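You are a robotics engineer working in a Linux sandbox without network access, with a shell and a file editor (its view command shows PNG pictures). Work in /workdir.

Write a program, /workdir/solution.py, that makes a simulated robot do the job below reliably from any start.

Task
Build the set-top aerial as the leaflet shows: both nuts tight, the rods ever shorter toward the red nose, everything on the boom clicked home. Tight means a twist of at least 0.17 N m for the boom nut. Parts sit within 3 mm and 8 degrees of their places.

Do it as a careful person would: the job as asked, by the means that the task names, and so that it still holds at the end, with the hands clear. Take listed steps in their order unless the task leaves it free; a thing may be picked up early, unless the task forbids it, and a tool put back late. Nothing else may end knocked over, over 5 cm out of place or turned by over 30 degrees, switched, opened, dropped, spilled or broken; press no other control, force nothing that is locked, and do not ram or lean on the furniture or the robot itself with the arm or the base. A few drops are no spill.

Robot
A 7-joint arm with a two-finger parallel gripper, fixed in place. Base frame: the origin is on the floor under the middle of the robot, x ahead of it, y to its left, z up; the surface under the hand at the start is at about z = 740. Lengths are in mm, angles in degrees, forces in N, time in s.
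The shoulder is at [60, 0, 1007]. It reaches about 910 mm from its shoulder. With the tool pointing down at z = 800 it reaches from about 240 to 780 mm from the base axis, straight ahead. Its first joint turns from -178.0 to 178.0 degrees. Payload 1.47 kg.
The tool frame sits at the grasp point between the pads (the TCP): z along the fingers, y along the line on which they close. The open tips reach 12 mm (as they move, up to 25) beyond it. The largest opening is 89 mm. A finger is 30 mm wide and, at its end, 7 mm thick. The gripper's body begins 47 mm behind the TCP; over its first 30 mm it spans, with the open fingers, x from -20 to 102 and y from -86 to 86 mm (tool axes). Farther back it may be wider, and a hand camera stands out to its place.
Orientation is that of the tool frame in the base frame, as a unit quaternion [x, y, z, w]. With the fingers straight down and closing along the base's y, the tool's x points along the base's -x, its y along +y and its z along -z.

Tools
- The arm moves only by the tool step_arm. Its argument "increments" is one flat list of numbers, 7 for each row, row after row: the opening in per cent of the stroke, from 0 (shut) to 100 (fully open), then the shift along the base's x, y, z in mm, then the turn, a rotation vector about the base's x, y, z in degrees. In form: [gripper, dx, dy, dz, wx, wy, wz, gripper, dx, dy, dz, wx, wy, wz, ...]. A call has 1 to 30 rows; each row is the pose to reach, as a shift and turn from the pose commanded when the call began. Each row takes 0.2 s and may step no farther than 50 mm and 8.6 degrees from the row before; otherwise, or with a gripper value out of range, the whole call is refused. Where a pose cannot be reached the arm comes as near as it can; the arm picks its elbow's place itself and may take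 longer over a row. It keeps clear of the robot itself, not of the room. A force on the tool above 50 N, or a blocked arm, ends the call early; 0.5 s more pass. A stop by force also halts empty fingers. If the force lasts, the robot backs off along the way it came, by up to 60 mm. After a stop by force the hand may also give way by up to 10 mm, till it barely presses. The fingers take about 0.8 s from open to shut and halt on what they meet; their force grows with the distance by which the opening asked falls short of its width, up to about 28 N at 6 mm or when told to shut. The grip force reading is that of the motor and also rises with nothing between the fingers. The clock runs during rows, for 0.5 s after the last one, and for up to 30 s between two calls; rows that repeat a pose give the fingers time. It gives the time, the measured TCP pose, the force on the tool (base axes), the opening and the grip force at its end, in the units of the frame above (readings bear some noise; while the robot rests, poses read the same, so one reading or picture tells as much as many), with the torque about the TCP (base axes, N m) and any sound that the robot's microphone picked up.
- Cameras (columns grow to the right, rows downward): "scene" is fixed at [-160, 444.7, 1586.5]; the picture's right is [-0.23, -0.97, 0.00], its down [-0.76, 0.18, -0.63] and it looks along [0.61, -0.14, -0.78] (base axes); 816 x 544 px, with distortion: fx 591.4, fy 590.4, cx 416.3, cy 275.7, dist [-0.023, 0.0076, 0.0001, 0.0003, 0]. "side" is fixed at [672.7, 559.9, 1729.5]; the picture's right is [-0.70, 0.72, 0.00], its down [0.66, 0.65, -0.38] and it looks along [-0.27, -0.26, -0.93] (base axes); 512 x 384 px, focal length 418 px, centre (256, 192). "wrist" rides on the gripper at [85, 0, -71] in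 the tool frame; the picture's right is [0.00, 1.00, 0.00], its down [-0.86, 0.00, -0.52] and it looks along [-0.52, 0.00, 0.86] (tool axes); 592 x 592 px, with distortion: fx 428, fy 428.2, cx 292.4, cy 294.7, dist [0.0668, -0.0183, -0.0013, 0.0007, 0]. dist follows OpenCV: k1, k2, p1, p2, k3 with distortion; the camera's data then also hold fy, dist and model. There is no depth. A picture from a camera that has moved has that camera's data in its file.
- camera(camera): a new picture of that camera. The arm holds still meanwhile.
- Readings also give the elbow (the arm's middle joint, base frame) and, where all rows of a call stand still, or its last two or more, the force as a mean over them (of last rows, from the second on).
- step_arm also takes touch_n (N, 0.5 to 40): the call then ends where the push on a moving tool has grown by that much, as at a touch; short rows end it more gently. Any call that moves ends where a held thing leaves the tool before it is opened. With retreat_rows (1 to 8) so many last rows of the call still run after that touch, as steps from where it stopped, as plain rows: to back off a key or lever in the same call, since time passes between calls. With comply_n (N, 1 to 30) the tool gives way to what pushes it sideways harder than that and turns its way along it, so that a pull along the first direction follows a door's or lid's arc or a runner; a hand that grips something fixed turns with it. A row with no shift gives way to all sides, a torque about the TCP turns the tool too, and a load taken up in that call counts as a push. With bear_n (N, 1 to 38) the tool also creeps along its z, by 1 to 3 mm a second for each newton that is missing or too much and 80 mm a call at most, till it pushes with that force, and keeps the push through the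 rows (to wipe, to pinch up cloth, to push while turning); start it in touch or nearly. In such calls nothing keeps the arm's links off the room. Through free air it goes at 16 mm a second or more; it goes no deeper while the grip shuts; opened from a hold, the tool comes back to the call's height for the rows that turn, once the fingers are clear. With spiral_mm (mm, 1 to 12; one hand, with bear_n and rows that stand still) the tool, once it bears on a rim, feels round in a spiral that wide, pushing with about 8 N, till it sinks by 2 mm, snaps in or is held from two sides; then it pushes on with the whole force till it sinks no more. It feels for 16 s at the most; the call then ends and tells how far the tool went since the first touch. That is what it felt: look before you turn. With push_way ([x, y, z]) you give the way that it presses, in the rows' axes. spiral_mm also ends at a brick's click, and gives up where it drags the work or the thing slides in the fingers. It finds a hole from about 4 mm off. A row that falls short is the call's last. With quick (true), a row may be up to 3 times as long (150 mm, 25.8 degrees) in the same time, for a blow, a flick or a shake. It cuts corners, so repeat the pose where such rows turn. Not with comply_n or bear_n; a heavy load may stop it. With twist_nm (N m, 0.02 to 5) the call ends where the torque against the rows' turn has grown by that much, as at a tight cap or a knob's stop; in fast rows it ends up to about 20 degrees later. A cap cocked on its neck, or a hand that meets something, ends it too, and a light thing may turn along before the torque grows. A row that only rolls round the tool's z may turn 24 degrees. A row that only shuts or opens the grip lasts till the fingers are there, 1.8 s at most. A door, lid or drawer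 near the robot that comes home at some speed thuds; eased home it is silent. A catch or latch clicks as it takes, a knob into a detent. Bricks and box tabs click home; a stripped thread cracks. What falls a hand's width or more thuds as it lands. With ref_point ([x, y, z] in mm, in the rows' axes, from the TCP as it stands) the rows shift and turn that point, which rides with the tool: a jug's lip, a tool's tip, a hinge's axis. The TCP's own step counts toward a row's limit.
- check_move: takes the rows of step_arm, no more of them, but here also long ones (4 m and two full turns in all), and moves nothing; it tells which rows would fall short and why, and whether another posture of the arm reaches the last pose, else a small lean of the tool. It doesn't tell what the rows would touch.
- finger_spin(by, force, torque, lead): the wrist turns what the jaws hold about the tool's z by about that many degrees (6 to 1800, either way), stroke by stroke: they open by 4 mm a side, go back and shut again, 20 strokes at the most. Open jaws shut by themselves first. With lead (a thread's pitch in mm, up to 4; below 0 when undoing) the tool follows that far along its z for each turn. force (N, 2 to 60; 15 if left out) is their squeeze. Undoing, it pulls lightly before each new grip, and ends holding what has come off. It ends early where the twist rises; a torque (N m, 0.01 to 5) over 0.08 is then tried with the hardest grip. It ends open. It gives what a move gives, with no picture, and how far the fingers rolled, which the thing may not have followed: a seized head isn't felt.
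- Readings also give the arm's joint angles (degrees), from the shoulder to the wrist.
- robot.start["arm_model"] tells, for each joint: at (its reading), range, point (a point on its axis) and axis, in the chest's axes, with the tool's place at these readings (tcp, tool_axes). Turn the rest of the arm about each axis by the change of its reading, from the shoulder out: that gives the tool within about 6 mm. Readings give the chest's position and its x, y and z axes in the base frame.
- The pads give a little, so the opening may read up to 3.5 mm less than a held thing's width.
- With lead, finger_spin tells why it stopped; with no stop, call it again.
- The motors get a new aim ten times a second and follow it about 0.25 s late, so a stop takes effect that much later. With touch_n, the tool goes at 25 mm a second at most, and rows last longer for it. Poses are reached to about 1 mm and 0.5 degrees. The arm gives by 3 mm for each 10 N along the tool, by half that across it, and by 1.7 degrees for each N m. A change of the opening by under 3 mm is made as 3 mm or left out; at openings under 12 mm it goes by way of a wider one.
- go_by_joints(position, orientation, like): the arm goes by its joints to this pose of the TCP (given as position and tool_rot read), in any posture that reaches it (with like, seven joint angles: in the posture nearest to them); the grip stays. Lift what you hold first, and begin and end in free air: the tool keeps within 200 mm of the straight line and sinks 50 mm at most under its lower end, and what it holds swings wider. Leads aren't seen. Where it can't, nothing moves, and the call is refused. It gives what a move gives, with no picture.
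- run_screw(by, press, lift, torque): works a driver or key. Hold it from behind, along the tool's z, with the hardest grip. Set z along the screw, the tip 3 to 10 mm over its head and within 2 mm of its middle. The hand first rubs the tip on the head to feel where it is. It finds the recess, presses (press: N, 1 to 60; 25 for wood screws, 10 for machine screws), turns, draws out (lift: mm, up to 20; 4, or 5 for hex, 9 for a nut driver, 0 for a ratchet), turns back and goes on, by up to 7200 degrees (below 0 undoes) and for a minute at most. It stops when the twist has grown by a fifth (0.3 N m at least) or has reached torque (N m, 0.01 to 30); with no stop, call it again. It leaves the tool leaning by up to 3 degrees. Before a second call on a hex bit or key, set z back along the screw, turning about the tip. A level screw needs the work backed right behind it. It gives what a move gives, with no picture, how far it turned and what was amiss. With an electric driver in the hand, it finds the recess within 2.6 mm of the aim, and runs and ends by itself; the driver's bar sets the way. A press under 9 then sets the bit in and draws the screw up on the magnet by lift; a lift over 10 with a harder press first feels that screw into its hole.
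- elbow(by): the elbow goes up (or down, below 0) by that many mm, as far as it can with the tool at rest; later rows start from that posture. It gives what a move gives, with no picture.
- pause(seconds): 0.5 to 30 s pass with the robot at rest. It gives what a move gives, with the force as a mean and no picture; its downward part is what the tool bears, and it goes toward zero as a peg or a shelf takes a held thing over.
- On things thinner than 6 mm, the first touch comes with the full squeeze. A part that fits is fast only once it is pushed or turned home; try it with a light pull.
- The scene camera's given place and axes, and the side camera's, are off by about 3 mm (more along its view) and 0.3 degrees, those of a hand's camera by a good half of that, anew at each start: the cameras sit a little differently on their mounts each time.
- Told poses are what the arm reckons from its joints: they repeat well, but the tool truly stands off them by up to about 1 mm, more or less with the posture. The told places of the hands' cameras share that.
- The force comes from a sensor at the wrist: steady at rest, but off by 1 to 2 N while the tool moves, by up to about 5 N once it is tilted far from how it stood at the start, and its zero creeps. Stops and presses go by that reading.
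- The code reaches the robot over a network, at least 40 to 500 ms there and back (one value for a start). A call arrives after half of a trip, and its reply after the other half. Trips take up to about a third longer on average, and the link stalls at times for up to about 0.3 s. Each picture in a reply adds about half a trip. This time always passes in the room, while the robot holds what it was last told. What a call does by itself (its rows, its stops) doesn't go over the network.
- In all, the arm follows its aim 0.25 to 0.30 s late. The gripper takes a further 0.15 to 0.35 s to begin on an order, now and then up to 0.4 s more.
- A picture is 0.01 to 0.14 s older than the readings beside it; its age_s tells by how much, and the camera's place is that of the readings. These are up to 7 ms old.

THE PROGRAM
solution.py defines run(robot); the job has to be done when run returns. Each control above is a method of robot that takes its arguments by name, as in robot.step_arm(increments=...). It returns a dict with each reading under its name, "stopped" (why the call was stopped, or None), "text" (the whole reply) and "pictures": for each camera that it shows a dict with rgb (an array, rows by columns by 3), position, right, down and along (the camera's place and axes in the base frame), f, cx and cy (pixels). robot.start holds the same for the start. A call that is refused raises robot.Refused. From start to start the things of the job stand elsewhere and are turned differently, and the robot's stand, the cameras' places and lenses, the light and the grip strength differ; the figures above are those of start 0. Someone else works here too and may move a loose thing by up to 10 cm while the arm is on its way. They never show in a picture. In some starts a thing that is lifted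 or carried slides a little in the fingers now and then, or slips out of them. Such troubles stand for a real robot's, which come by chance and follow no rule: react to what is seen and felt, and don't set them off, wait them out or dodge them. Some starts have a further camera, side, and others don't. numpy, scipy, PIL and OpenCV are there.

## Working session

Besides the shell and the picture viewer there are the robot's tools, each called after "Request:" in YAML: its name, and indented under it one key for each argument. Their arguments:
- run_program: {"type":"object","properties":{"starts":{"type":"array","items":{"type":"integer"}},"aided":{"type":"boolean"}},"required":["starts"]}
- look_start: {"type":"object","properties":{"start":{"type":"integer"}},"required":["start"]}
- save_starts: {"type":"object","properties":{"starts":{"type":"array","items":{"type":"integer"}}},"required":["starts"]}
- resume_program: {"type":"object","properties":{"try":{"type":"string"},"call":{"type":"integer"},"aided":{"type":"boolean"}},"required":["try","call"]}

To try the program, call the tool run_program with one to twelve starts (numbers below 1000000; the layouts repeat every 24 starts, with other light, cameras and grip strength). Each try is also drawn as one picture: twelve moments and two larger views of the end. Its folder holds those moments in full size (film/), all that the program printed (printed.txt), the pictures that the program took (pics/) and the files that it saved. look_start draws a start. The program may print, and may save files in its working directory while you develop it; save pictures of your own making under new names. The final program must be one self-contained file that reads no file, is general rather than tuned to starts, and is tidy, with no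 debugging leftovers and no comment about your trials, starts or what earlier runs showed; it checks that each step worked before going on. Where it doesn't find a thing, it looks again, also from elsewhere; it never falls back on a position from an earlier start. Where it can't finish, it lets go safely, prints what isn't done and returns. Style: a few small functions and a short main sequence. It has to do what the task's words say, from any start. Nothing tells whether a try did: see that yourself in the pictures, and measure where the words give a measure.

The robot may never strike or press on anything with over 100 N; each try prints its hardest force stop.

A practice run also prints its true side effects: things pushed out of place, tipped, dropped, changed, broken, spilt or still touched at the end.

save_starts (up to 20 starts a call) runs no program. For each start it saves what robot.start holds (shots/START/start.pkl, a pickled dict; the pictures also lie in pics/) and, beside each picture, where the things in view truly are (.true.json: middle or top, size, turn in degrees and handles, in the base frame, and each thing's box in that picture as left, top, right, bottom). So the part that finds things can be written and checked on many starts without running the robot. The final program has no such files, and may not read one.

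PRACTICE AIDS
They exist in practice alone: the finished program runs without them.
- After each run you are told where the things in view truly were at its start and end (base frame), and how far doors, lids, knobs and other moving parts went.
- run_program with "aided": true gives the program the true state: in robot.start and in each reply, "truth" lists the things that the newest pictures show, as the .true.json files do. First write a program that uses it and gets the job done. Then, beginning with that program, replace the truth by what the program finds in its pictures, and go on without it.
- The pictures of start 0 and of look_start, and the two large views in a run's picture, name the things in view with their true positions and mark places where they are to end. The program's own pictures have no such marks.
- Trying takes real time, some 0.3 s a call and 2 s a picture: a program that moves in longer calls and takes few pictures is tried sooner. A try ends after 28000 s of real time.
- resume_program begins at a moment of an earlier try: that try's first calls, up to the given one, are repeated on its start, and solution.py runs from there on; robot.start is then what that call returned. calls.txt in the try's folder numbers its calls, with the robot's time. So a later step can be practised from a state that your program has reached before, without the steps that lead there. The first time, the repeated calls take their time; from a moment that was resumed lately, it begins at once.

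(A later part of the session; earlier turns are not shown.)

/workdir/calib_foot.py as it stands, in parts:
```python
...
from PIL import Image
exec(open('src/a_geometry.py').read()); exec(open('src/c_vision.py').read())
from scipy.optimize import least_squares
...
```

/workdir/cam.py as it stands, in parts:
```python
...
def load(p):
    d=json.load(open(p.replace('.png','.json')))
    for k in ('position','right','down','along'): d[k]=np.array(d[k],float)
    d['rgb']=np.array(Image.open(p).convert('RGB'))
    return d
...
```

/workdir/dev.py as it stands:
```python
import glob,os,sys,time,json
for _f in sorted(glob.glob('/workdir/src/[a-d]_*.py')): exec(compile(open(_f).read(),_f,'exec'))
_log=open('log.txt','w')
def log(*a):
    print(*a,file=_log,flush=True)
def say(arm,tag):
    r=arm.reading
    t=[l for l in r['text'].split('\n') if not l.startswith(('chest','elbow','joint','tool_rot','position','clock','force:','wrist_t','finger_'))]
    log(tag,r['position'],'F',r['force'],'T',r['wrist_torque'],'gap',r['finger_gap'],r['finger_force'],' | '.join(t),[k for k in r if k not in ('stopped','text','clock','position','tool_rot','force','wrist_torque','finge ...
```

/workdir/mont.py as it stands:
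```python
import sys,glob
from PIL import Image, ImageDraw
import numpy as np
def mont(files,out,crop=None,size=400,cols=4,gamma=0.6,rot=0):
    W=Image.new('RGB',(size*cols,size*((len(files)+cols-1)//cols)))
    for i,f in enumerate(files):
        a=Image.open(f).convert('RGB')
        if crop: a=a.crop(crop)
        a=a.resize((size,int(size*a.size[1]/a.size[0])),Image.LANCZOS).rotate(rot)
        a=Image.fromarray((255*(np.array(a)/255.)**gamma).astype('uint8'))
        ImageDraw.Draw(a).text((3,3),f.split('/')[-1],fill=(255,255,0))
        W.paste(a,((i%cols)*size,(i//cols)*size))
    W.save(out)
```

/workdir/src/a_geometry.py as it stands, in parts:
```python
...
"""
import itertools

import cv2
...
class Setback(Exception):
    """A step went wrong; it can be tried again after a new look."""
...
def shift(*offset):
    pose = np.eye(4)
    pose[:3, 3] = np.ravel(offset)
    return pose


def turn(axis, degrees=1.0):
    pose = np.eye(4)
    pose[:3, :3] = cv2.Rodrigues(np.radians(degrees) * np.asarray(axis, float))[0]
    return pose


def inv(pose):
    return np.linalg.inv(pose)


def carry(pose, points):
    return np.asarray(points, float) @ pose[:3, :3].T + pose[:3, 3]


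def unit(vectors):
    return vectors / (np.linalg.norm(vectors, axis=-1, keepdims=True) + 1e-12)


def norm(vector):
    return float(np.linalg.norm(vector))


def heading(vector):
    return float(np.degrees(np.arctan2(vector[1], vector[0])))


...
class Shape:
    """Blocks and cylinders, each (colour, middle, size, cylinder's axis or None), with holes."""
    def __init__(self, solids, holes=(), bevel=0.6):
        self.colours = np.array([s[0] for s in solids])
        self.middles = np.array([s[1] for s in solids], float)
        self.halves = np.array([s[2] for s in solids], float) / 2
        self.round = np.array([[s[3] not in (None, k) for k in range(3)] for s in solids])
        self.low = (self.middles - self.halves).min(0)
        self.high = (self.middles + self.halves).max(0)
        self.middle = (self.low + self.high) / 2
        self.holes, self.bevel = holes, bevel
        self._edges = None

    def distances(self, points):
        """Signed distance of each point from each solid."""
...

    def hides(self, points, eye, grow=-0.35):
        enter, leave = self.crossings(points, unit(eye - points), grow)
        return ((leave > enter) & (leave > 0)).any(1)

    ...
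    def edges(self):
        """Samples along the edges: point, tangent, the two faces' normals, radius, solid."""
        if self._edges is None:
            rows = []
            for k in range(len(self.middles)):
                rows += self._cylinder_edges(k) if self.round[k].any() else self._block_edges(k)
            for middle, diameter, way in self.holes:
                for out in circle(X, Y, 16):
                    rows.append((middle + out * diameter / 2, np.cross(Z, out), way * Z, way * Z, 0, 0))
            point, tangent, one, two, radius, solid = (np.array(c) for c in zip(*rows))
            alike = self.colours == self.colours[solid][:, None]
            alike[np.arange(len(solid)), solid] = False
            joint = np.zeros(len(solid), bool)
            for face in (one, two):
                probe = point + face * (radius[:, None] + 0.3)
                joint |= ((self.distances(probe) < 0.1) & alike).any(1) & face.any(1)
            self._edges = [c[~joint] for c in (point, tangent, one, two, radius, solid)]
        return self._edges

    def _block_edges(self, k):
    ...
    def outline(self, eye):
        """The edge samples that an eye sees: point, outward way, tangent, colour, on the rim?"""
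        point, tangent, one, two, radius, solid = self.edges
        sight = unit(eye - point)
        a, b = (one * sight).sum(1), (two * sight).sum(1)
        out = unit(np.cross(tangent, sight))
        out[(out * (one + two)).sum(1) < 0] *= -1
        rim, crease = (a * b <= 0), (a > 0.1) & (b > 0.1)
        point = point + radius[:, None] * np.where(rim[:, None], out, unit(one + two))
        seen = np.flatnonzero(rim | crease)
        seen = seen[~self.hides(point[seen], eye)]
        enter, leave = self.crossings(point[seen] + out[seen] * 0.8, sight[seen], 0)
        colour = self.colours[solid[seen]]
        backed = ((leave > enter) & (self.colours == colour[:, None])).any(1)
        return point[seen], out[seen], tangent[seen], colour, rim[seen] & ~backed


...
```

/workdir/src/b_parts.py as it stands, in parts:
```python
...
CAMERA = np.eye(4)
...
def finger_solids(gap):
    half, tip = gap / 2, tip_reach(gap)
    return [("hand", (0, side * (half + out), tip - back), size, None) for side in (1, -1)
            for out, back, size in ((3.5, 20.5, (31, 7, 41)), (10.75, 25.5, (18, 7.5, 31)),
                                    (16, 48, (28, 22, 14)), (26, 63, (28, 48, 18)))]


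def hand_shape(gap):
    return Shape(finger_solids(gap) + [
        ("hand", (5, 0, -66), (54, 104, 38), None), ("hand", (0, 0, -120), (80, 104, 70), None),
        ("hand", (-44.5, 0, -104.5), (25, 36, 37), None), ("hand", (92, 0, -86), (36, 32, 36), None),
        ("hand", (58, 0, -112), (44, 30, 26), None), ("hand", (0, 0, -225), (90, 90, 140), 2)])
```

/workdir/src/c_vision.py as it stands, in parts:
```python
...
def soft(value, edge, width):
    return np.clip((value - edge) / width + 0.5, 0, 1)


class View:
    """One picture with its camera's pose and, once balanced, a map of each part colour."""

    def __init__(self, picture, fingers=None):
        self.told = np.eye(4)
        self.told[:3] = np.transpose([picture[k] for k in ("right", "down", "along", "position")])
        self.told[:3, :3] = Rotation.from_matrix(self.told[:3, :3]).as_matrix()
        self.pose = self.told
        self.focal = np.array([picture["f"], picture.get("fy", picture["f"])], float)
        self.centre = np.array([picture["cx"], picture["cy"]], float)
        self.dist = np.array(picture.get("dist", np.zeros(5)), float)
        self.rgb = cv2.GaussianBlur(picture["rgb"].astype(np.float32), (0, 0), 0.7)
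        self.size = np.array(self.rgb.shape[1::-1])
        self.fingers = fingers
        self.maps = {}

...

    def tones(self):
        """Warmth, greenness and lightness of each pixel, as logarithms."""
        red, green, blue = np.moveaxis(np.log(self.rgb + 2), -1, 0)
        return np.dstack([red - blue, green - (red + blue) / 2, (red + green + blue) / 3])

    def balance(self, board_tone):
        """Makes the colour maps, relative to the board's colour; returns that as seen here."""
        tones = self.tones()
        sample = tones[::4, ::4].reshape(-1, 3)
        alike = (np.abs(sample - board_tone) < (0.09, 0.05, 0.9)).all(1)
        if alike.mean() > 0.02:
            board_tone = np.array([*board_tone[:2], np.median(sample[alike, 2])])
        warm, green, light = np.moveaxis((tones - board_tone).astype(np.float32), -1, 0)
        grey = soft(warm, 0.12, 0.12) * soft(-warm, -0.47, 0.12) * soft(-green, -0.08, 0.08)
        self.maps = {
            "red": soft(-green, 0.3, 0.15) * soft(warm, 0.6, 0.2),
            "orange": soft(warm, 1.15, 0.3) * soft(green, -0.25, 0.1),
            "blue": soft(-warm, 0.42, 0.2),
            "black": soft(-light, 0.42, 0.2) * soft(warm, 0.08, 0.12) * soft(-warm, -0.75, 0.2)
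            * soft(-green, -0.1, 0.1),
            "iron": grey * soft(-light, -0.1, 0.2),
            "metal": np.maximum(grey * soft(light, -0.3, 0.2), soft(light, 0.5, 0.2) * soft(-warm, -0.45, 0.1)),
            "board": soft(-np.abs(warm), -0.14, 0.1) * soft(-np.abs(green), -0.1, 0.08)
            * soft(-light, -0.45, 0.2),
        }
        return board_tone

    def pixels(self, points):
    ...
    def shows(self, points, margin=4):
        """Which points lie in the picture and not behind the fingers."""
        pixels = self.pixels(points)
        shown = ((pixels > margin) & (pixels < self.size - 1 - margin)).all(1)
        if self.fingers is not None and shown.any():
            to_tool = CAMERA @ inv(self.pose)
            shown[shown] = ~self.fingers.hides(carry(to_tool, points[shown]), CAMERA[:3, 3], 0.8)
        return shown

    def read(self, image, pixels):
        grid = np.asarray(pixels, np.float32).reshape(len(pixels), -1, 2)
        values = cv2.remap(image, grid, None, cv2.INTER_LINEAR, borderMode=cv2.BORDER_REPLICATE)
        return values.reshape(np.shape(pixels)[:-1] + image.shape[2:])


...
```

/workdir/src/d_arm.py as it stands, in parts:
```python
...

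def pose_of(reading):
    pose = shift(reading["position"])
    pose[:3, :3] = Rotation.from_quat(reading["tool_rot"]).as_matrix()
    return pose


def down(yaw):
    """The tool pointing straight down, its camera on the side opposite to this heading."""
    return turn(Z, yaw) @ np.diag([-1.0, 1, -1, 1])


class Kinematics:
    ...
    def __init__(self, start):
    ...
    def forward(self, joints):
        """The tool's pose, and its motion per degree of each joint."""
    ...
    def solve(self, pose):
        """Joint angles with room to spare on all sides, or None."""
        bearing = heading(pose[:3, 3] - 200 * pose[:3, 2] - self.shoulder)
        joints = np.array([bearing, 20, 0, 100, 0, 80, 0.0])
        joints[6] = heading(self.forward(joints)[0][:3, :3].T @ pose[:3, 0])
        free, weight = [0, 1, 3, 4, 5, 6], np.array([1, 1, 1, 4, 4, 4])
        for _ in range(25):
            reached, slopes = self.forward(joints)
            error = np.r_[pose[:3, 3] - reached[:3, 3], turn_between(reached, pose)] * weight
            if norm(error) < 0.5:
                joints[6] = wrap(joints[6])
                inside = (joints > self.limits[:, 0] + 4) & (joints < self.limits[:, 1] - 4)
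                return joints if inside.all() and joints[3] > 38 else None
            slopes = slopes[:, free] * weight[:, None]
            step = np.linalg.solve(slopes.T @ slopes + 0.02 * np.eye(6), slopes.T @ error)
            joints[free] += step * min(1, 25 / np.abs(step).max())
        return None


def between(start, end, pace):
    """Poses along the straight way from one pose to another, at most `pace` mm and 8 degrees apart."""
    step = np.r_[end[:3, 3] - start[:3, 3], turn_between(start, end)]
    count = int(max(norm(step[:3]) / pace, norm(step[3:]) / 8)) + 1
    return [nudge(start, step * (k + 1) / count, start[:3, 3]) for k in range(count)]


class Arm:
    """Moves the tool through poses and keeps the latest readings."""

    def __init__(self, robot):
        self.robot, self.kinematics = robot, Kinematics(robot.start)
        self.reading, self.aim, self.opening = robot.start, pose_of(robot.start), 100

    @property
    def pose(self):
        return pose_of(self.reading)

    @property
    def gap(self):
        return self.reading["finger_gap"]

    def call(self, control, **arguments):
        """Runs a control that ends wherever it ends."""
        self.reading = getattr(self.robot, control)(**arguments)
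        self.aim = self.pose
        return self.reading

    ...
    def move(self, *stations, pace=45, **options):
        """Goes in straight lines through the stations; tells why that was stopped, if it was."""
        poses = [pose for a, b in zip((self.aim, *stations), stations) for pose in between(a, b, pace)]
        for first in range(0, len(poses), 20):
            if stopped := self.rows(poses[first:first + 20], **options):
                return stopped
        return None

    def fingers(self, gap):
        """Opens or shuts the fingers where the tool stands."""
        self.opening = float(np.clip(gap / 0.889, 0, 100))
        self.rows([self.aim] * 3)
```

```bash
cd /workdir && python - <<'EOF'
s=open('src/c_vision.py').read()
s=s.replace("seen = seen[~self.hides(point[seen], eye)]","seen = seen[~self.hides(point[seen], eye)]") 
open('src/c_vision.py','w').write(s)
s=open('src/a_geometry.py').read()
s=s.replace("seen = seen[~self.hides(point[seen], eye)]","seen = seen[~self.hides(point[seen], eye, -0.6 * self.bevel)]").replace("def hides(self, points, eye, grow=-0.35):","def hides(self, points, eye, grow):")
open('src/a_geometry.py','w').write(s)
EOF
cat > tb.py <<'EOF'
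import pickle,glob
for f in sorted(glob.glob('src/[a-d]_*.py')): exec(open(f).read())
from PIL import Image
ims=[]
for k in range(24):
    s=pickle.load(open(f'shots/{k}/start.pkl','rb'))
    v=View(s['pictures']['wrist'],Shape(finger_solids(89)))
    g=np.mgrid[-200:201:4,-200:201:4].reshape(2,-1).T; g=g[np.hypot(*g.T)<200]
    p=np.c_[g+s['position'][:2],np.full(len(g),745.)]; p=p[v.shows(p)]
    t=v.read(v.tones().astype(np.float32),v.pixels(p))
    sub=t[::10]; cnt=(np.abs(sub[:,None]-t[None])<(.06,.04,.3)).all(2).mean(1)
    b=sub[cnt.argmax()]; tone=np.median(t[(np.abs(t-b)<(.06,.04,.3)).all(1)],0)
    v.balance(tone); print(k,len(p),tone.round(2),cnt.max().round(2),s['position'])
    m=v.maps; im=np.dstack([m['red']+m['orange']+m['metal']+.3*m['iron'],m['board']*.5+m['orange']*.5+m['metal']+.3*m['iron'],m['blue']+m['metal']+m['black']*.6])
    ims.append(cv2.resize((np.clip(im,0,1)*255).astype('uint8'),(260,260),interpolation=cv2.INTER_AREA))
Image.fromarray(np.vstack([np.hstack(ims[i:i+6]) for i in range(0,24,6)])).save('v/m2.png')
EOF
OPENBLAS_NUM_THREADS=1 python tb.py
```

```text
0 6304 [0.06 0.06 4.44] 0.43 [379.5, 375.8, 1071.0]
1 6251 [-0.06  0.07  4.32] 0.29 [408.3, 344.4, 1026.1]
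2 6254 [-0.02  0.04  4.46] 0.32 [401.7, 351.8, 1044.3]
3 6317 [0.03 0.06 4.37] 0.43 [405.5, 306.7, 1071.9]
4 6254 [0.51 0.04 3.28] 0.24 [260.4, 300.5, 1041.0]
5 6254 [-0.03  0.04  4.57] 0.24 [164.1, 411.0, 1045.6]
6 6269 [-0.08  0.07  4.7 ] 0.37 [109.7, 404.5, 1051.4]
7 6337 [0.01 0.06 4.47] 0.41 [401.7, 230.0, 1058.6]
8 6331 [-0.07  0.04  4.51] 0.47 [317.8, 416.0, 1085.3]
9 6341 [ 0.7  -0.01  2.81] 0.18 [387.5, 90.6, 1083.4]
10 6332 [-0.    0.04  4.63] 0.26 [384.2, 131.8, 1097.6]
11 6248 [-0.08  0.07  4.84] 0.45 [443.3, 133.2, 1025.7]
12 6230 [0.65 0.04 3.34] 0.3 [463.1, -17.5, 995.1]
13 6303 [-0.05  0.06  4.24] 0.49 [409.6, 342.6, 1053.8]
14 6254 [-0.05  0.03  4.56] 0.39 [435.5, 199.5, 1048.1]
15 6304 [-0.12  0.09  4.38] 0.45 [221.1, 452.6, 1032.0]
16 6218 [-0.07  0.05  4.48] 0.31 [285.5, 301.5, 991.6]
17 6318 [0.51 0.03 4.05] 0.33 [149.4, 419.6, 1074.1]
18 6276 [0.67 0.01 3.29] 0.22 [460.7, 42.7, 1054.2]
19 6254 [-0.03  0.03  4.28] 0.37 [456.4, 278.0, 1028.2]
20 6248 [-0.09  0.06  4.55] 0.26 [197.2, 317.7, 1004.0]
21 6317 [-0.03  0.07  4.67] 0.28 [375.9, 109.1, 1066.0]
22 6222 [0.74 0.06 3.21] 0.26 [447.2, -119.3, 991.2]
23 6303 [-0.06  0.05  4.34] 0.39 [428.8, 179.1, 1041.5]
```

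View /workdir/v/m2.png

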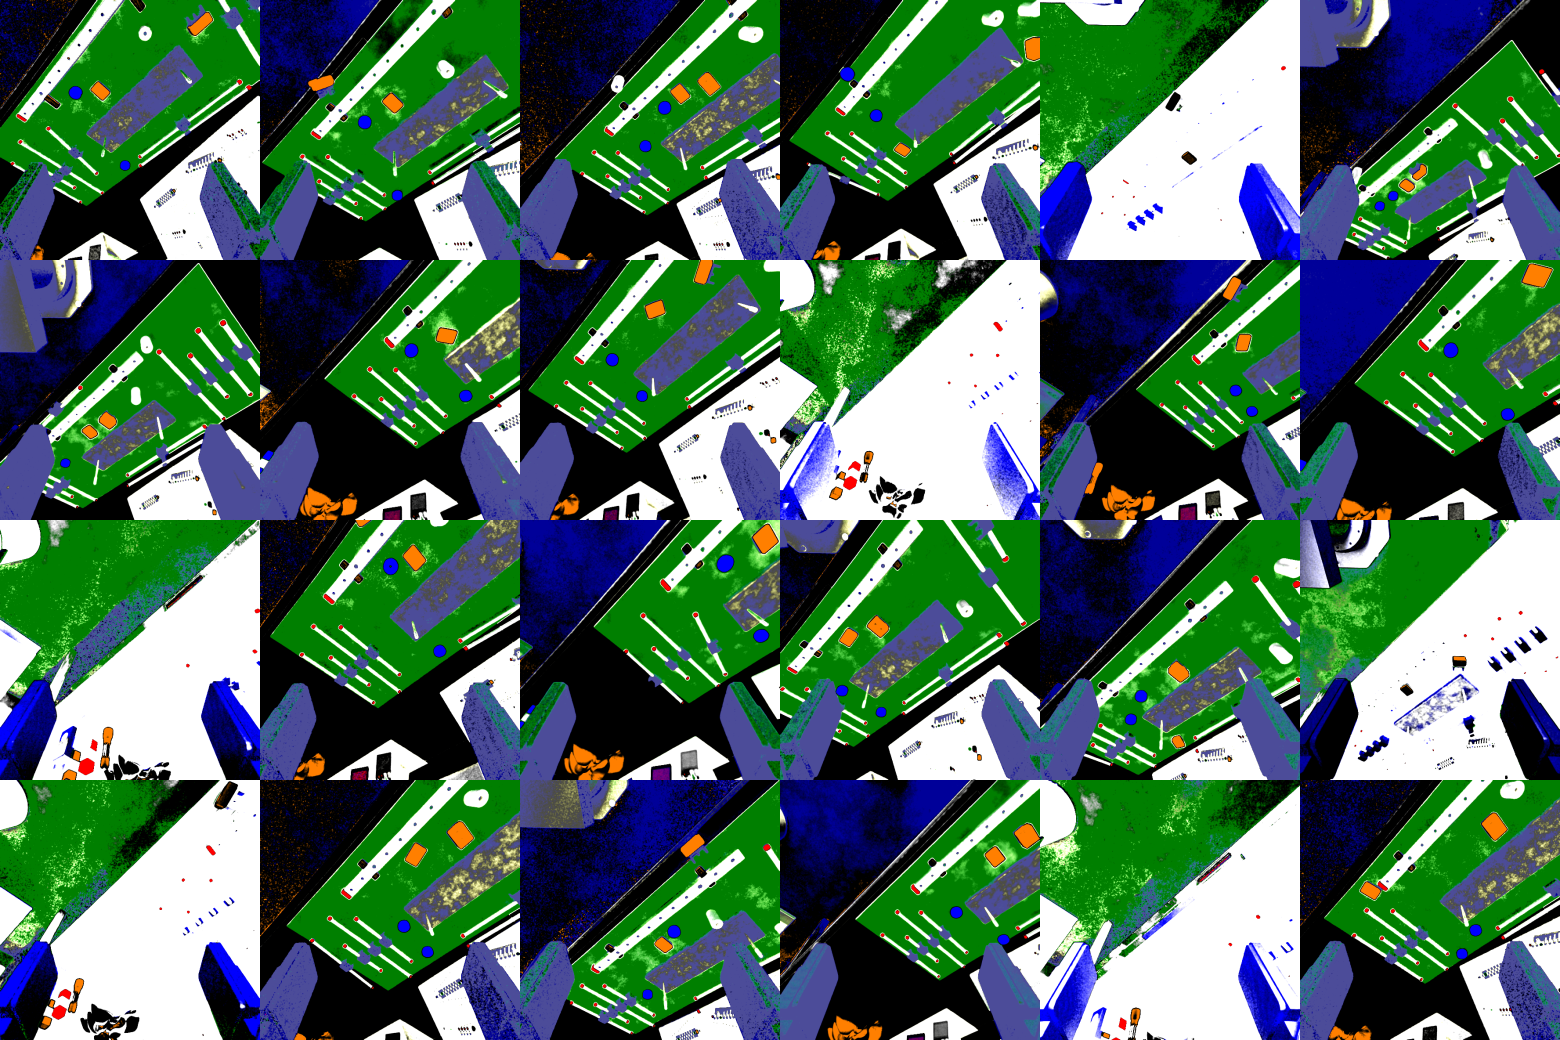

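```bash
cd /workdir && python - <<'EOF'
s=open('src/a_geometry.py').read()
s=s.replace("""        self._edges = None

""","""        self.corners = np.concatenate([self.middles + self.halves * signs
                                       for signs in itertools.product((1, -1), repeat=3)])

""",1)
s=s.replace("""    @property
    def edges(self):
        \"\"\"Samples along the edges: point, tangent, the two faces' normals, radius, solid.\"\"\"
        if self._edges is None:
""","""    @functools.cached_property
    def cloud(self):
        \"\"\"Points on the solids' surfaces, at most 4 mm apart.\"\"\"
        clouds = []
        for middle, half, is_round in zip(self.middles, self.halves, self.round):
            grid = np.stack(np.meshgrid(*(np.linspace(-1, 1, int(h / 2) + 2 + r) for h, r in zip(half, is_round))), -1)
            grid = grid[np.abs(grid).max(-1) == 1]
            grid[:, is_round] /= np.maximum(np.linalg.norm(grid[:, is_round], axis=1, keepdims=True), 1)
            clouds.append(middle + grid * half)
        return np.concatenate(clouds)

    @functools.cached_property
    def edges(self):
        \"\"\"Samples along the edges: point, tangent, the two faces' normals, radius, solid.\"\"\"
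@@@
""")
a=s.index('@@@\n'); b=s.index("        return self._edges\n")
body=s[a+4:b]
body=''.join(l[4:] for l in body.splitlines(True)).replace("self._edges = [c[~joint]","return [c[~joint]")
s=s[:a]+body+s[b+len("        return self._edges\n"):]
s=s.replace("import itertools\n","import functools\nimport itertools\n")
open('src/a_geometry.py','w').write(s)
s=open('src/b_parts.py').read()
s=s.replace("def hand_shape(gap):","@functools.cache\ndef hand_shape(gap):")
open('src/b_parts.py','w').write(s)
s=open('src/c_vision.py').read()
s=s.replace("""            * soft(-light, -0.45, 0.2),
        }""","""            * soft(-light, -0.45, 0.2),
            "wood": soft(warm, 0.55, 0.1) * soft(-warm, -1.1, 0.2) * soft(green, -0.1, 0.1) * soft(light, -0.4, 0.2),
        }""")
s=s.replace('''    def balance(self, board_tone):
        """Makes the colour maps, relative to the board's colour; returns that as seen here."""''','''    def board_tone(self):
        """The tone of the largest light blue-grey area, or None."""
        tones = self.tones()[::6, ::6].reshape(-1, 3)
        bluish = tones[(np.abs(tones - (0, 0.06, 4.6)) < (0.28, 0.09, 0.8)).all(1)]
        if len(bluish) < 150:
            return None
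        near = (np.abs(bluish[::12, None] - bluish) < (0.06, 0.04, 0.3)).all(2)
        return np.median(bluish[near[near.sum(1).argmax()]], 0)

    def balance(self, board_tone):
        """Makes the colour maps, relative to the board's colour; returns that as seen here."""''')
open('src/c_vision.py','w').write(s)
s=open('src/d_arm.py').read()
s=s.replace('''                inside = (joints > self.limits[:, 0] + 4) & (joints < self.limits[:, 1] - 4)
                return joints if inside.all() and joints[3] > 38 else None''','''                inside = (joints > self.limits[:, 0] + JOINT_ROOM[0]) & (joints < self.limits[:, 1] - JOINT_ROOM[1])
                return joints if inside.all() else None''')
s=s.replace('''def pose_of(reading):''','''JOINT_ROOM = np.array([[5, 5, 5, 42, 60, 105, 20], [5, 5, 5, 8, 60, 25, 20]])


def pose_of(reading):''')
s=s.replace('''        self.reading, self.aim, self.opening = robot.start, pose_of(robot.start), 100
''','''        self.reading, self.aim, self.opening = robot.start, pose_of(robot.start), 100
        self.load = np.zeros((0, 3))
''')
s=s.rstrip('\n')+'''

    def bearing(self, point):
        return heading(point - self.kinematics.shoulder)

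    def reaches(self, pose):
        return self.kinematics.solve(pose) is not None

    def raised(self, pose, height):
        """The pose lifted, if need be, till the hand and what it holds are above a height."""
        lowest = carry(pose, np.r_[hand_shape(20).corners, hand_shape(89).corners, self.load])[:, 2].min()
        return shift(Z * max(height - lowest, 0)) @ pose

    def travel(self, target, height):
        """Goes to a pose by a way that stays above a height and within the joints' ranges."""
        above = self.raised(target, height)
        inward = shift(-8 * unit((target[:3, 3] - self.kinematics.shoulder) * (1, 1, 0)))
        for _ in range(10):
            if (end := self.kinematics.solve(above)) is not None:
                break
            above = inward @ above
        else:
            raise Setback("a pose is out of reach")
        start = np.array(self.reading["joint angles"])
        count = int(np.abs(end - start).max() / 25) + 1
        way = [self.kinematics.forward(start + (end - start) * k / count)[0] for k in range(1, count)]
        stations = [self.raised(pose, height) for pose in (self.aim, *way)]
        if self.move(*stations, above, target) or norm(self.pose[:3, 3] - target[:3, 3]) > 6:
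            raise Setback("the arm did not get to its place")

    def picture(self):
        return View(self.robot.camera(camera="wrist")["pictures"]["wrist"], Shape(finger_solids(self.gap)))


'''
s=s.replace("    count = int(max(norm(step[:3]) / pace, norm(step[3:]) / 8)) + 1","    count = int(np.ceil(max(norm(step[:3]) / pace, norm(step[3:]) / 8) - 0.001))")
open('src/d_arm.py','w').write(s)
EOF
cat > src/e_bench.py <<'EOF'
# ---------------------------------------------------------------- the work table

CELL = 3
GROUND = np.stack(np.meshgrid(np.arange(-300, 1000, CELL), np.arange(-900, 1000, CELL)), -1).astype(float)


def at_level(points, z):
    return np.concatenate([points[..., :2], np.full(points.shape[:-1] + (1,), float(z))], -1)


def colour_at(views, colour, points):
    """How much of a colour each view shows at each point; nan where it doesn't show the point."""
    flat = points.reshape(-1, 3)
    amounts = np.full((len(views), len(flat)), np.nan, np.float32)
    for amount, view in zip(amounts, views):
        pixels = np.rint(view.pixels(flat)).astype(int)
        shown = ((pixels >= 0) & (pixels < view.size)).all(1)
        columns, rows = pixels[shown].T
        amount[shown] = np.where(view.clear[rows, columns], view.maps[colour][rows, columns], np.nan)
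    return amounts.reshape(len(views), *points.shape[:-1])


def agreed(views, colour, points):
    """How far the views agree that these points have a colour."""
    amounts = colour_at(views, colour, points)
    return np.nansum(amounts, 0) / (np.isfinite(amounts).sum(0) + 0.3)


def disc(diameter):
    return cv2.getStructuringElement(cv2.MORPH_ELLIPSE, (int(diameter / CELL) | 1,) * 2)


def largest_patch(mask):
    count, labels, stats, _ = cv2.connectedComponentsWithStats(mask.astype(np.uint8))
    return (labels == 1 + stats[1:, cv2.CC_STAT_AREA].argmax()) if count > 1 else mask > 0


def rectangle(points, z):
    """The pose, x along the longer side, and the half sides of the rectangle round points."""
    middle, sides, yaw = cv2.minAreaRect(points[:, :2].astype(np.float32))
    return shift(*middle, z) @ turn(Z, yaw + 90 * (sides[1] > sides[0])), np.sort(sides)[::-1] / 2


def outline_board(views, z):
    seen = np.nan_to_num(colour_at(views, "board", at_level(GROUND, z))).max(0) > 0.7
    seen = cv2.morphologyEx(seen.astype(np.uint8), cv2.MORPH_OPEN, disc(12))
    seen = cv2.morphologyEx(cv2.morphologyEx(seen, cv2.MORPH_CLOSE, disc(36)), cv2.MORPH_OPEN, disc(60))
    patch = largest_patch(seen)
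    return rectangle(GROUND[patch], z) if patch.any() else None


def lookouts(arm, point, distance, bearings):
    """For each bearing, counted from the arm's, a reachable pose whose camera faces the point."""
    poses = []
    for bearing in bearings:
        for lean in (0, -15, 15, -30):
            attitude = down(arm.bearing(point) + bearing) @ turn(Y, lean)
            camera = attitude @ CAMERA
            pose = shift(point - distance * camera[:3, 2] - camera[:3, 3]) @ attitude
            if arm.reaches(pose):
                poses.append(pose)
                break
    return poses
EOF
python - <<'EOF'
s=open('/workdir/src/c_vision.py').read()
s=s.replace('''    def tones(self):''','''    @functools.cached_property
    def clear(self):
        """The pixels that the fingers leave free."""
        mask = np.ones(self.size[::-1], np.uint8)
        corners = self.pixels(carry(self.pose @ inv(CAMERA), self.fingers.corners)).reshape(8, -1, 2)
        for solid in np.moveaxis(corners, 1, 0):
            cv2.fillConvexPoly(mask, cv2.convexHull(solid.astype(np.int32)), 0)
        return cv2.erode(mask, np.ones((9, 9))) > 0

    def tones(self):''').replace("def __init__(self, picture, fingers=None):","def __init__(self, picture, fingers):").replace("if self.fingers is not None and shown.any():","if shown.any():")
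open('/workdir/src/c_vision.py','w').write(s)
EOF
sed -i 's/\[a-d\]_/[a-y]_/' dev.py
cat > solution.py <<'EOF'
exec(open('/workdir/dev.py').read())
def run(robot):
    arm=Arm(robot)
    first=View(robot.start['pictures']['wrist'],Shape(finger_solids(89)))
    tone=first.board_tone(); first.balance(tone); log(tone)
    board,half=outline_board([first],748); log(board[:3,3],half)
    out=(board[:3,3]-arm.kinematics.shoulder)*(1,1,0)
    p=at_level(arm.kinematics.shoulder+unit(out)*np.clip(norm(out),350,520),1090)
    az=arm.bearing(p); views=[first]
    pose=shift(p)@down(az-60)
    arm.call('go_by_joints',position=p.tolist(),orientation=Rotation.from_matrix(pose[:3,:3]).as_quat().tolist(),like=arm.kinematics.solve(pose).tolist())
    def look(pose):
        arm.travel(pose,890); v=arm.picture(); v.balance(tone); views.append(v); log(arm.reading['joint angles'],arm.kinematics.solve(pose).round())
    for b in (-60,-180,-300): look(shift(p)@down(az+b))
    board,half=outline_board(views,748); log(board[:3,3],heading(board[:,0]),half)
    for k,x in enumerate((-.72,0,.72)):
        for pose in lookouts(arm,carry(board,X*x*half[0]),380,(-305,-55)[::(-1)**k]): look(pose)
    board,half=outline_board(views,748); log(board[:3,3],heading(board[:,0]),half)
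EOF
```

```text
(no output)
```

Request:
run_program:
  starts: [28,46,32]
  aided: true

```text
start 28: the program ran to its end; ended at 48 s after 22 calls; force stops 0; side effects: none; picture: runs/012_start28/film.png
truly, at the start (base frame, mm): aerial boom middle [402.0, 329.0, 763.0], turned -45.0 degrees; boom pillar middle [316.0, 490.0, 768.0], turned 180.0 degrees; boom pillar middle [408.0, 567.0, 768.0], turned 57.0 degrees; boom nut middle [699.0, 370.0, 754.0], turned -58.0 degrees; boom nut middle [561.0, 241.0, 754.0], turned 121.0 degrees; aerial rod middle [682.0, 244.0, 760.0], turned -45.0 degrees; aerial rod middle [341.0, 585.0, 760.0], turned -45.0 degrees; aerial rod middle [736.0, 191.0, 760.0], turned -45.0 degrees; aerial rod middle [288.0, 639.0, 760.0], turned -45.0 degrees; aerial rod middle [655.0, 271.0, 760.0], turned -45.0 degrees; aerial rod middle [261.0, 665.0, 760.0], turned -45.0 degrees; aerial rod middle [314.0, 612.0, 760.0], turned -45.0 degrees; aerial rod middle [709.0, 217.0, 760.0], turned -45.0 degrees; twin-rod reflector middle [541.0, 534.0, 779.0], turned 45.0 degrees; terminal box middle [329.0, 319.0, 754.0], turned -135.0 degrees; terminal box lid middle [468.0, 352.0, 755.0], turned -45.0 degrees
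truly, at the end (base frame, mm): aerial boom middle [402.0, 329.0, 763.0], turned -45.0 degrees; boom pillar middle [316.0, 490.0, 768.0], turned 180.0 degrees; boom pillar middle [408.0, 567.0, 768.0], turned 57.0 degrees; boom nut middle [699.0, 370.0, 754.0], turned -58.0 degrees; boom nut middle [561.0, 241.0, 754.0], turned 121.0 degrees; aerial rod middle [682.0, 244.0, 760.0], turned -45.0 degrees; aerial rod middle [341.0, 585.0, 760.0], turned -45.0 degrees; aerial rod middle [736.0, 191.0, 760.0], turned -45.0 degrees; aerial rod middle [288.0, 639.0, 760.0], turned -45.0 degrees; aerial rod middle [655.0, 271.0, 760.0], turned -45.0 degrees; aerial rod middle [261.0, 665.0, 760.0], turned -45.0 degrees; aerial rod middle [314.0, 612.0, 760.0], turned -45.0 degrees; aerial rod middle [709.0, 217.0, 760.0], turned -45.0 degrees; twin-rod reflector middle [541.0, 534.0, 779.0], turned 45.0 degrees; terminal box middle [329.0, 319.0, 754.0], turned -135.0 degrees; terminal box lid middle [468.0, 352.0, 755.0], turned -45.0 degrees

start 46: the program ran to its end; ended at 58 s after 22 calls; force stops 0; side effects: none; picture: runs/012_start46/film.png
truly, at the start (base frame, mm): aerial boom middle [373.0, 230.0, 763.0], turned 133.0 degrees; boom pillar middle [341.0, 460.0, 768.0], turned 64.0 degrees; boom pillar middle [370.0, 307.0, 768.0], turned -170.0 degrees; boom nut middle [568.0, 113.0, 754.0], turned -166.0 degrees; boom nut middle [516.0, 163.0, 754.0], turned -45.0 degrees; aerial rod middle [647.0, 138.0, 760.0], turned -45.0 degrees; aerial rod middle [306.0, 479.0, 760.0], turned -45.0 degrees; aerial rod middle [701.0, 84.0, 760.0], turned -45.0 degrees; aerial rod middle [252.0, 533.0, 760.0], turned -45.0 degrees; aerial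 rod middle [636.0, 223.0, 757.0], turned 131.0 degrees; aerial rod middle [183.0, 587.0, 750.0], turned -159.0 degrees; aerial rod middle [279.0, 506.0, 760.0], turned -45.0 degrees; aerial rod middle [674.0, 111.0, 760.0], turned -45.0 degrees; twin-rod reflector middle [505.0, 428.0, 779.0], turned 45.0 degrees; terminal box middle [289.0, 229.0, 755.0], turned -135.0 degrees; terminal box lid middle [433.0, 246.0, 755.0], turned -45.0 degrees
truly, at the end (base frame, mm): aerial boom middle [373.0, 230.0, 763.0], turned 133.0 degrees; boom pillar middle [341.0, 460.0, 768.0], turned 64.0 degrees; boom pillar middle [370.0, 307.0, 768.0], turned -170.0 degrees; boom nut middle [568.0, 113.0, 754.0], turned -166.0 degrees; boom nut middle [516.0, 163.0, 754.0], turned -45.0 degrees; aerial rod middle [647.0, 138.0, 760.0], turned -45.0 degrees; aerial rod middle [306.0, 479.0, 760.0], turned -45.0 degrees; aerial rod middle [701.0, 84.0, 760.0], turned -45.0 degrees; aerial rod middle [252.0, 533.0, 760.0], turned -45.0 degrees; aerial rod middle [636.0, 223.0, 757.0], turned 131.0 degrees; aerial rod middle [183.0, 587.0, 750.0], turned -159.0 degrees; aerial rod middle [279.0, 506.0, 760.0], turned -45.0 degrees; aerial rod middle [674.0, 111.0, 760.0], turned -45.0 degrees; twin-rod reflector middle [505.0, 428.0, 779.0], turned 45.0 degrees; terminal box middle [289.0, 229.0, 755.0], turned -135.0 degrees; terminal box lid middle [433.0, 246.0, 755.0], turned -45.0 degrees

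start 32: the program ran to its end; ended at 50 s after 22 calls; force stops 0; side effects: none; picture: runs/012_start32/film.png
truly, at the start (base frame, mm): aerial boom middle [261.0, 400.0, 763.0], turned -45.0 degrees; boom pillar middle [44.0, 716.0, 760.0], turned 93.0 degrees; boom pillar middle [225.0, 629.0, 768.0], turned 85.0 degrees; boom nut middle [397.0, 335.0, 754.0], turned 127.0 degrees; boom nut middle [495.0, 400.0, 754.0], turned -37.0 degrees; aerial rod middle [541.0, 315.0, 760.0], turned -45.0 degrees; aerial rod middle [200.0, 656.0, 760.0], turned -45.0 degrees; aerial rod middle [595.0, 261.0, 760.0], turned -45.0 degrees; aerial rod middle [146.0, 709.0, 760.0], turned -45.0 degrees; aerial rod middle [514.0, 342.0, 760.0], turned -45.0 degrees; aerial rod middle [130.0, 797.0, 753.0], turned 139.0 degrees; aerial rod middle [173.0, 682.0, 760.0], turned -45.0 degrees; aerial rod middle [568.0, 288.0, 760.0], turned -45.0 degrees; twin-rod reflector middle [399.0, 605.0, 779.0], turned 45.0 degrees; terminal box middle [236.0, 519.0, 760.0], turned 77.0 degrees; terminal box lid middle [293.0, 429.0, 755.0], turned -161.0 degrees
truly, at the end (base frame, mm): aerial boom middle [261.0, 400.0, 763.0], turned -45.0 degrees; boom pillar middle [44.0, 716.0, 760.0], turned 93.0 degrees; boom pillar middle [225.0, 629.0, 768.0], turned 85.0 degrees; boom nut middle [397.0, 335.0, 754.0], turned 127.0 degrees; boom nut middle [495.0, 400.0, 754.0], turned -37.0 degrees; aerial rod middle [541.0, 315.0, 760.0], turned -45.0 degrees; aerial rod middle [200.0, 656.0, 760.0], turned -45.0 degrees; aerial rod middle [595.0, 261.0, 760.0], turned -45.0 degrees; aerial rod middle [146.0, 709.0, 760.0], turned -45.0 degrees; aerial rod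 middle [514.0, 342.0, 760.0], turned -45.0 degrees; aerial rod middle [130.0, 797.0, 753.0], turned 139.0 degrees; aerial rod middle [173.0, 682.0, 760.0], turned -45.0 degrees; aerial rod middle [568.0, 288.0, 760.0], turned -45.0 degrees; twin-rod reflector middle [399.0, 605.0, 779.0], turned 45.0 degrees; terminal box middle [236.0, 519.0, 760.0], turned 77.0 degrees; terminal box lid middle [293.0, 429.0, 755.0], turned -161.0 degrees
```

```bash
cd /workdir; for s in 28 46 32; do cat runs/012_start$s/log.txt; done; python - <<'EOF'
from mont import mont
import glob
f=sorted(glob.glob('runs/012_start46/pics/*wrist.png'))
mont(f,'v/m1.png',size=320,cols=5,gamma=.8)
EOF
```

```text
[-0.11344099  0.05401659  4.548455  ]
[494.25006104 405.74996948 748.        ] [351.07849121 161.22033691]
[41.2, 8.8, 1.8, 86.1, -0.1, 85.3, -119.8] [  43.    9.    0.   86.    0.   85. -120.]
[45.5, 8.7, -3.0, 86.3, 1.0, 84.9, -0.4] [43.  9.  0. 86.  0. 85. -0.]
[50.0, 8.7, -7.6, 86.4, 0.7, 85.0, 119.6] [ 43.   9.   0.  86.   0.  85. 120.]
[486.44509888 414.45657349 748.        ] 134.6869125366211 [362.36941528 163.43196106]
[30.2, 25.8, -24.4, 79.1, 10.2, 77.1, 110.4] [ 12.  24.   0.  79.   0.  77. 116.]
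[17.8, 25.2, 15.4, 78.6, -6.6, 77.4, -112.0] [  29.   24.    0.   79.    0.   77. -116.]
[29.8, 13.5, 27.2, 95.8, -6.6, 72.4, -110.5] [  54.   12.    0.   96.    0.   72. -115.]
[35.1, 12.2, -0.8, 96.1, 0.1, 71.6, 115.4] [ 34.  12.   0.  96.   0.  72. 115.]
[51.0, 23.5, 10.7, 80.6, -4.7, 76.3, 119.3] [ 59.  23.   0.  81.   0.  76. 116.]
[39.8, 32.2, 52.0, 79.5, -25.2, 80.5, -101.1] [  77.   23.    0.   81.    0.   76. -116.]
[486.75009155 414.74996948 748.        ] 135.0 [362.74572754 164.40232849]
[-0.02653265  0.05787873  5.0213995 ]
[602.25006104 104.24996185 748.        ] [121.97592163 103.94468689]
[10.3, 8.7, 0.6, 86.1, -0.2, 85.2, -119.8] [  11.    9.    0.   86.    0.   85. -120.]
[15.7, 8.7, -5.2, 86.2, 0.6, 85.1, -0.3] [11.  9.  0. 86.  0. 85.  0.]
[21.2, 9.0, -11.5, 85.9, 1.8, 85.4, 119.0] [ 11.   9.   0.  86.   0.  85. 120.]
[486.89923096 260.15924072 748.        ] 135.7073211669922 [299.76422119 174.27545166]
[14.8, 12.2, -15.6, 96.4, 3.5, 72.2, 112.8] [  1.  12.   0.  97.   0.  72. 115.]
[8.3, 11.8, 13.6, 97.0, -2.9, 71.4, -113.0] [  20.   12.    0.   97.   -0.   72. -115.]
[18.5, -6.5, 23.6, 117.6, 2.7, 68.3, -115.3] [  43.   -6.    0.  117.   -0.   68. -113.]
[-3.2, -5.9, 21.8, 117.1, 2.4, 68.7, 111.5] [ 20.  -6.   0. 117.  -0.  68. 113.]
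[9.2, -8.5, 33.4, 118.6, 4.9, 68.8, 109.2] [ 44.  -7.   0. 119.  -0.  68. 113.]
[38.3, -8.3, 28.4, 119.1, 4.4, 68.0, -116.5] [  68.   -7.    0.  119.   -0.   68. -113.]
[444.00006104 304.50003052 748.        ] 135.0 [363.806427   175.00891113]
[-0.09038496  0.07127309  4.7542048 ]
[465.88580322 364.46536255 748.        ] [180.28804016 159.59924316]
[40.4, 8.7, 1.5, 86.2, -0.3, 85.1, -120.0] [  42.    9.    0.   86.   -0.   85. -120.]
[44.6, 8.6, -3.2, 86.4, 0.6, 84.8, -0.1] [42.  9.  0. 86. -0. 85.  0.]
[49.1, 8.7, -8.1, 86.3, 1.0, 85.0, 119.3] [ 42.   9.   0.  86.  -0.  85. 120.]
[346.07946777 483.69885254 748.        ] 135.19963455200195 [356.44616699 161.50022888]
[37.9, 5.3, -16.1, 105.0, 1.3, 70.0, 113.5] [ 22.   5.   0. 105.  -0.  70. 115.]
[36.7, 5.1, 6.7, 105.0, -0.5, 69.8, -114.3] [  43.    5.    0.  105.   -0.   70. -115.]
[49.8, 6.2, 20.9, 104.1, -2.4, 70.0, -112.6] [  70.    6.    0.  104.   -0.   70. -115.]
[45.2, 6.0, 3.9, 103.8, -0.4, 70.3, 114.7] [ 49.   6.   0. 104.  -0.  70. 115.]
[66.8, 29.6, 8.4, 71.2, -4.4, 79.7, 119.0] [ 73.  29.   0.  72.  -0.  79. 116.]
[57.2, 37.9, 50.8, 70.8, -28.5, 83.8, -101.6] [  90.   29.    0.   72.   -0.   79. -117.]
[344.25006104 485.25003052 748.        ] 135.0 [358.50311279 162.28100586]
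```

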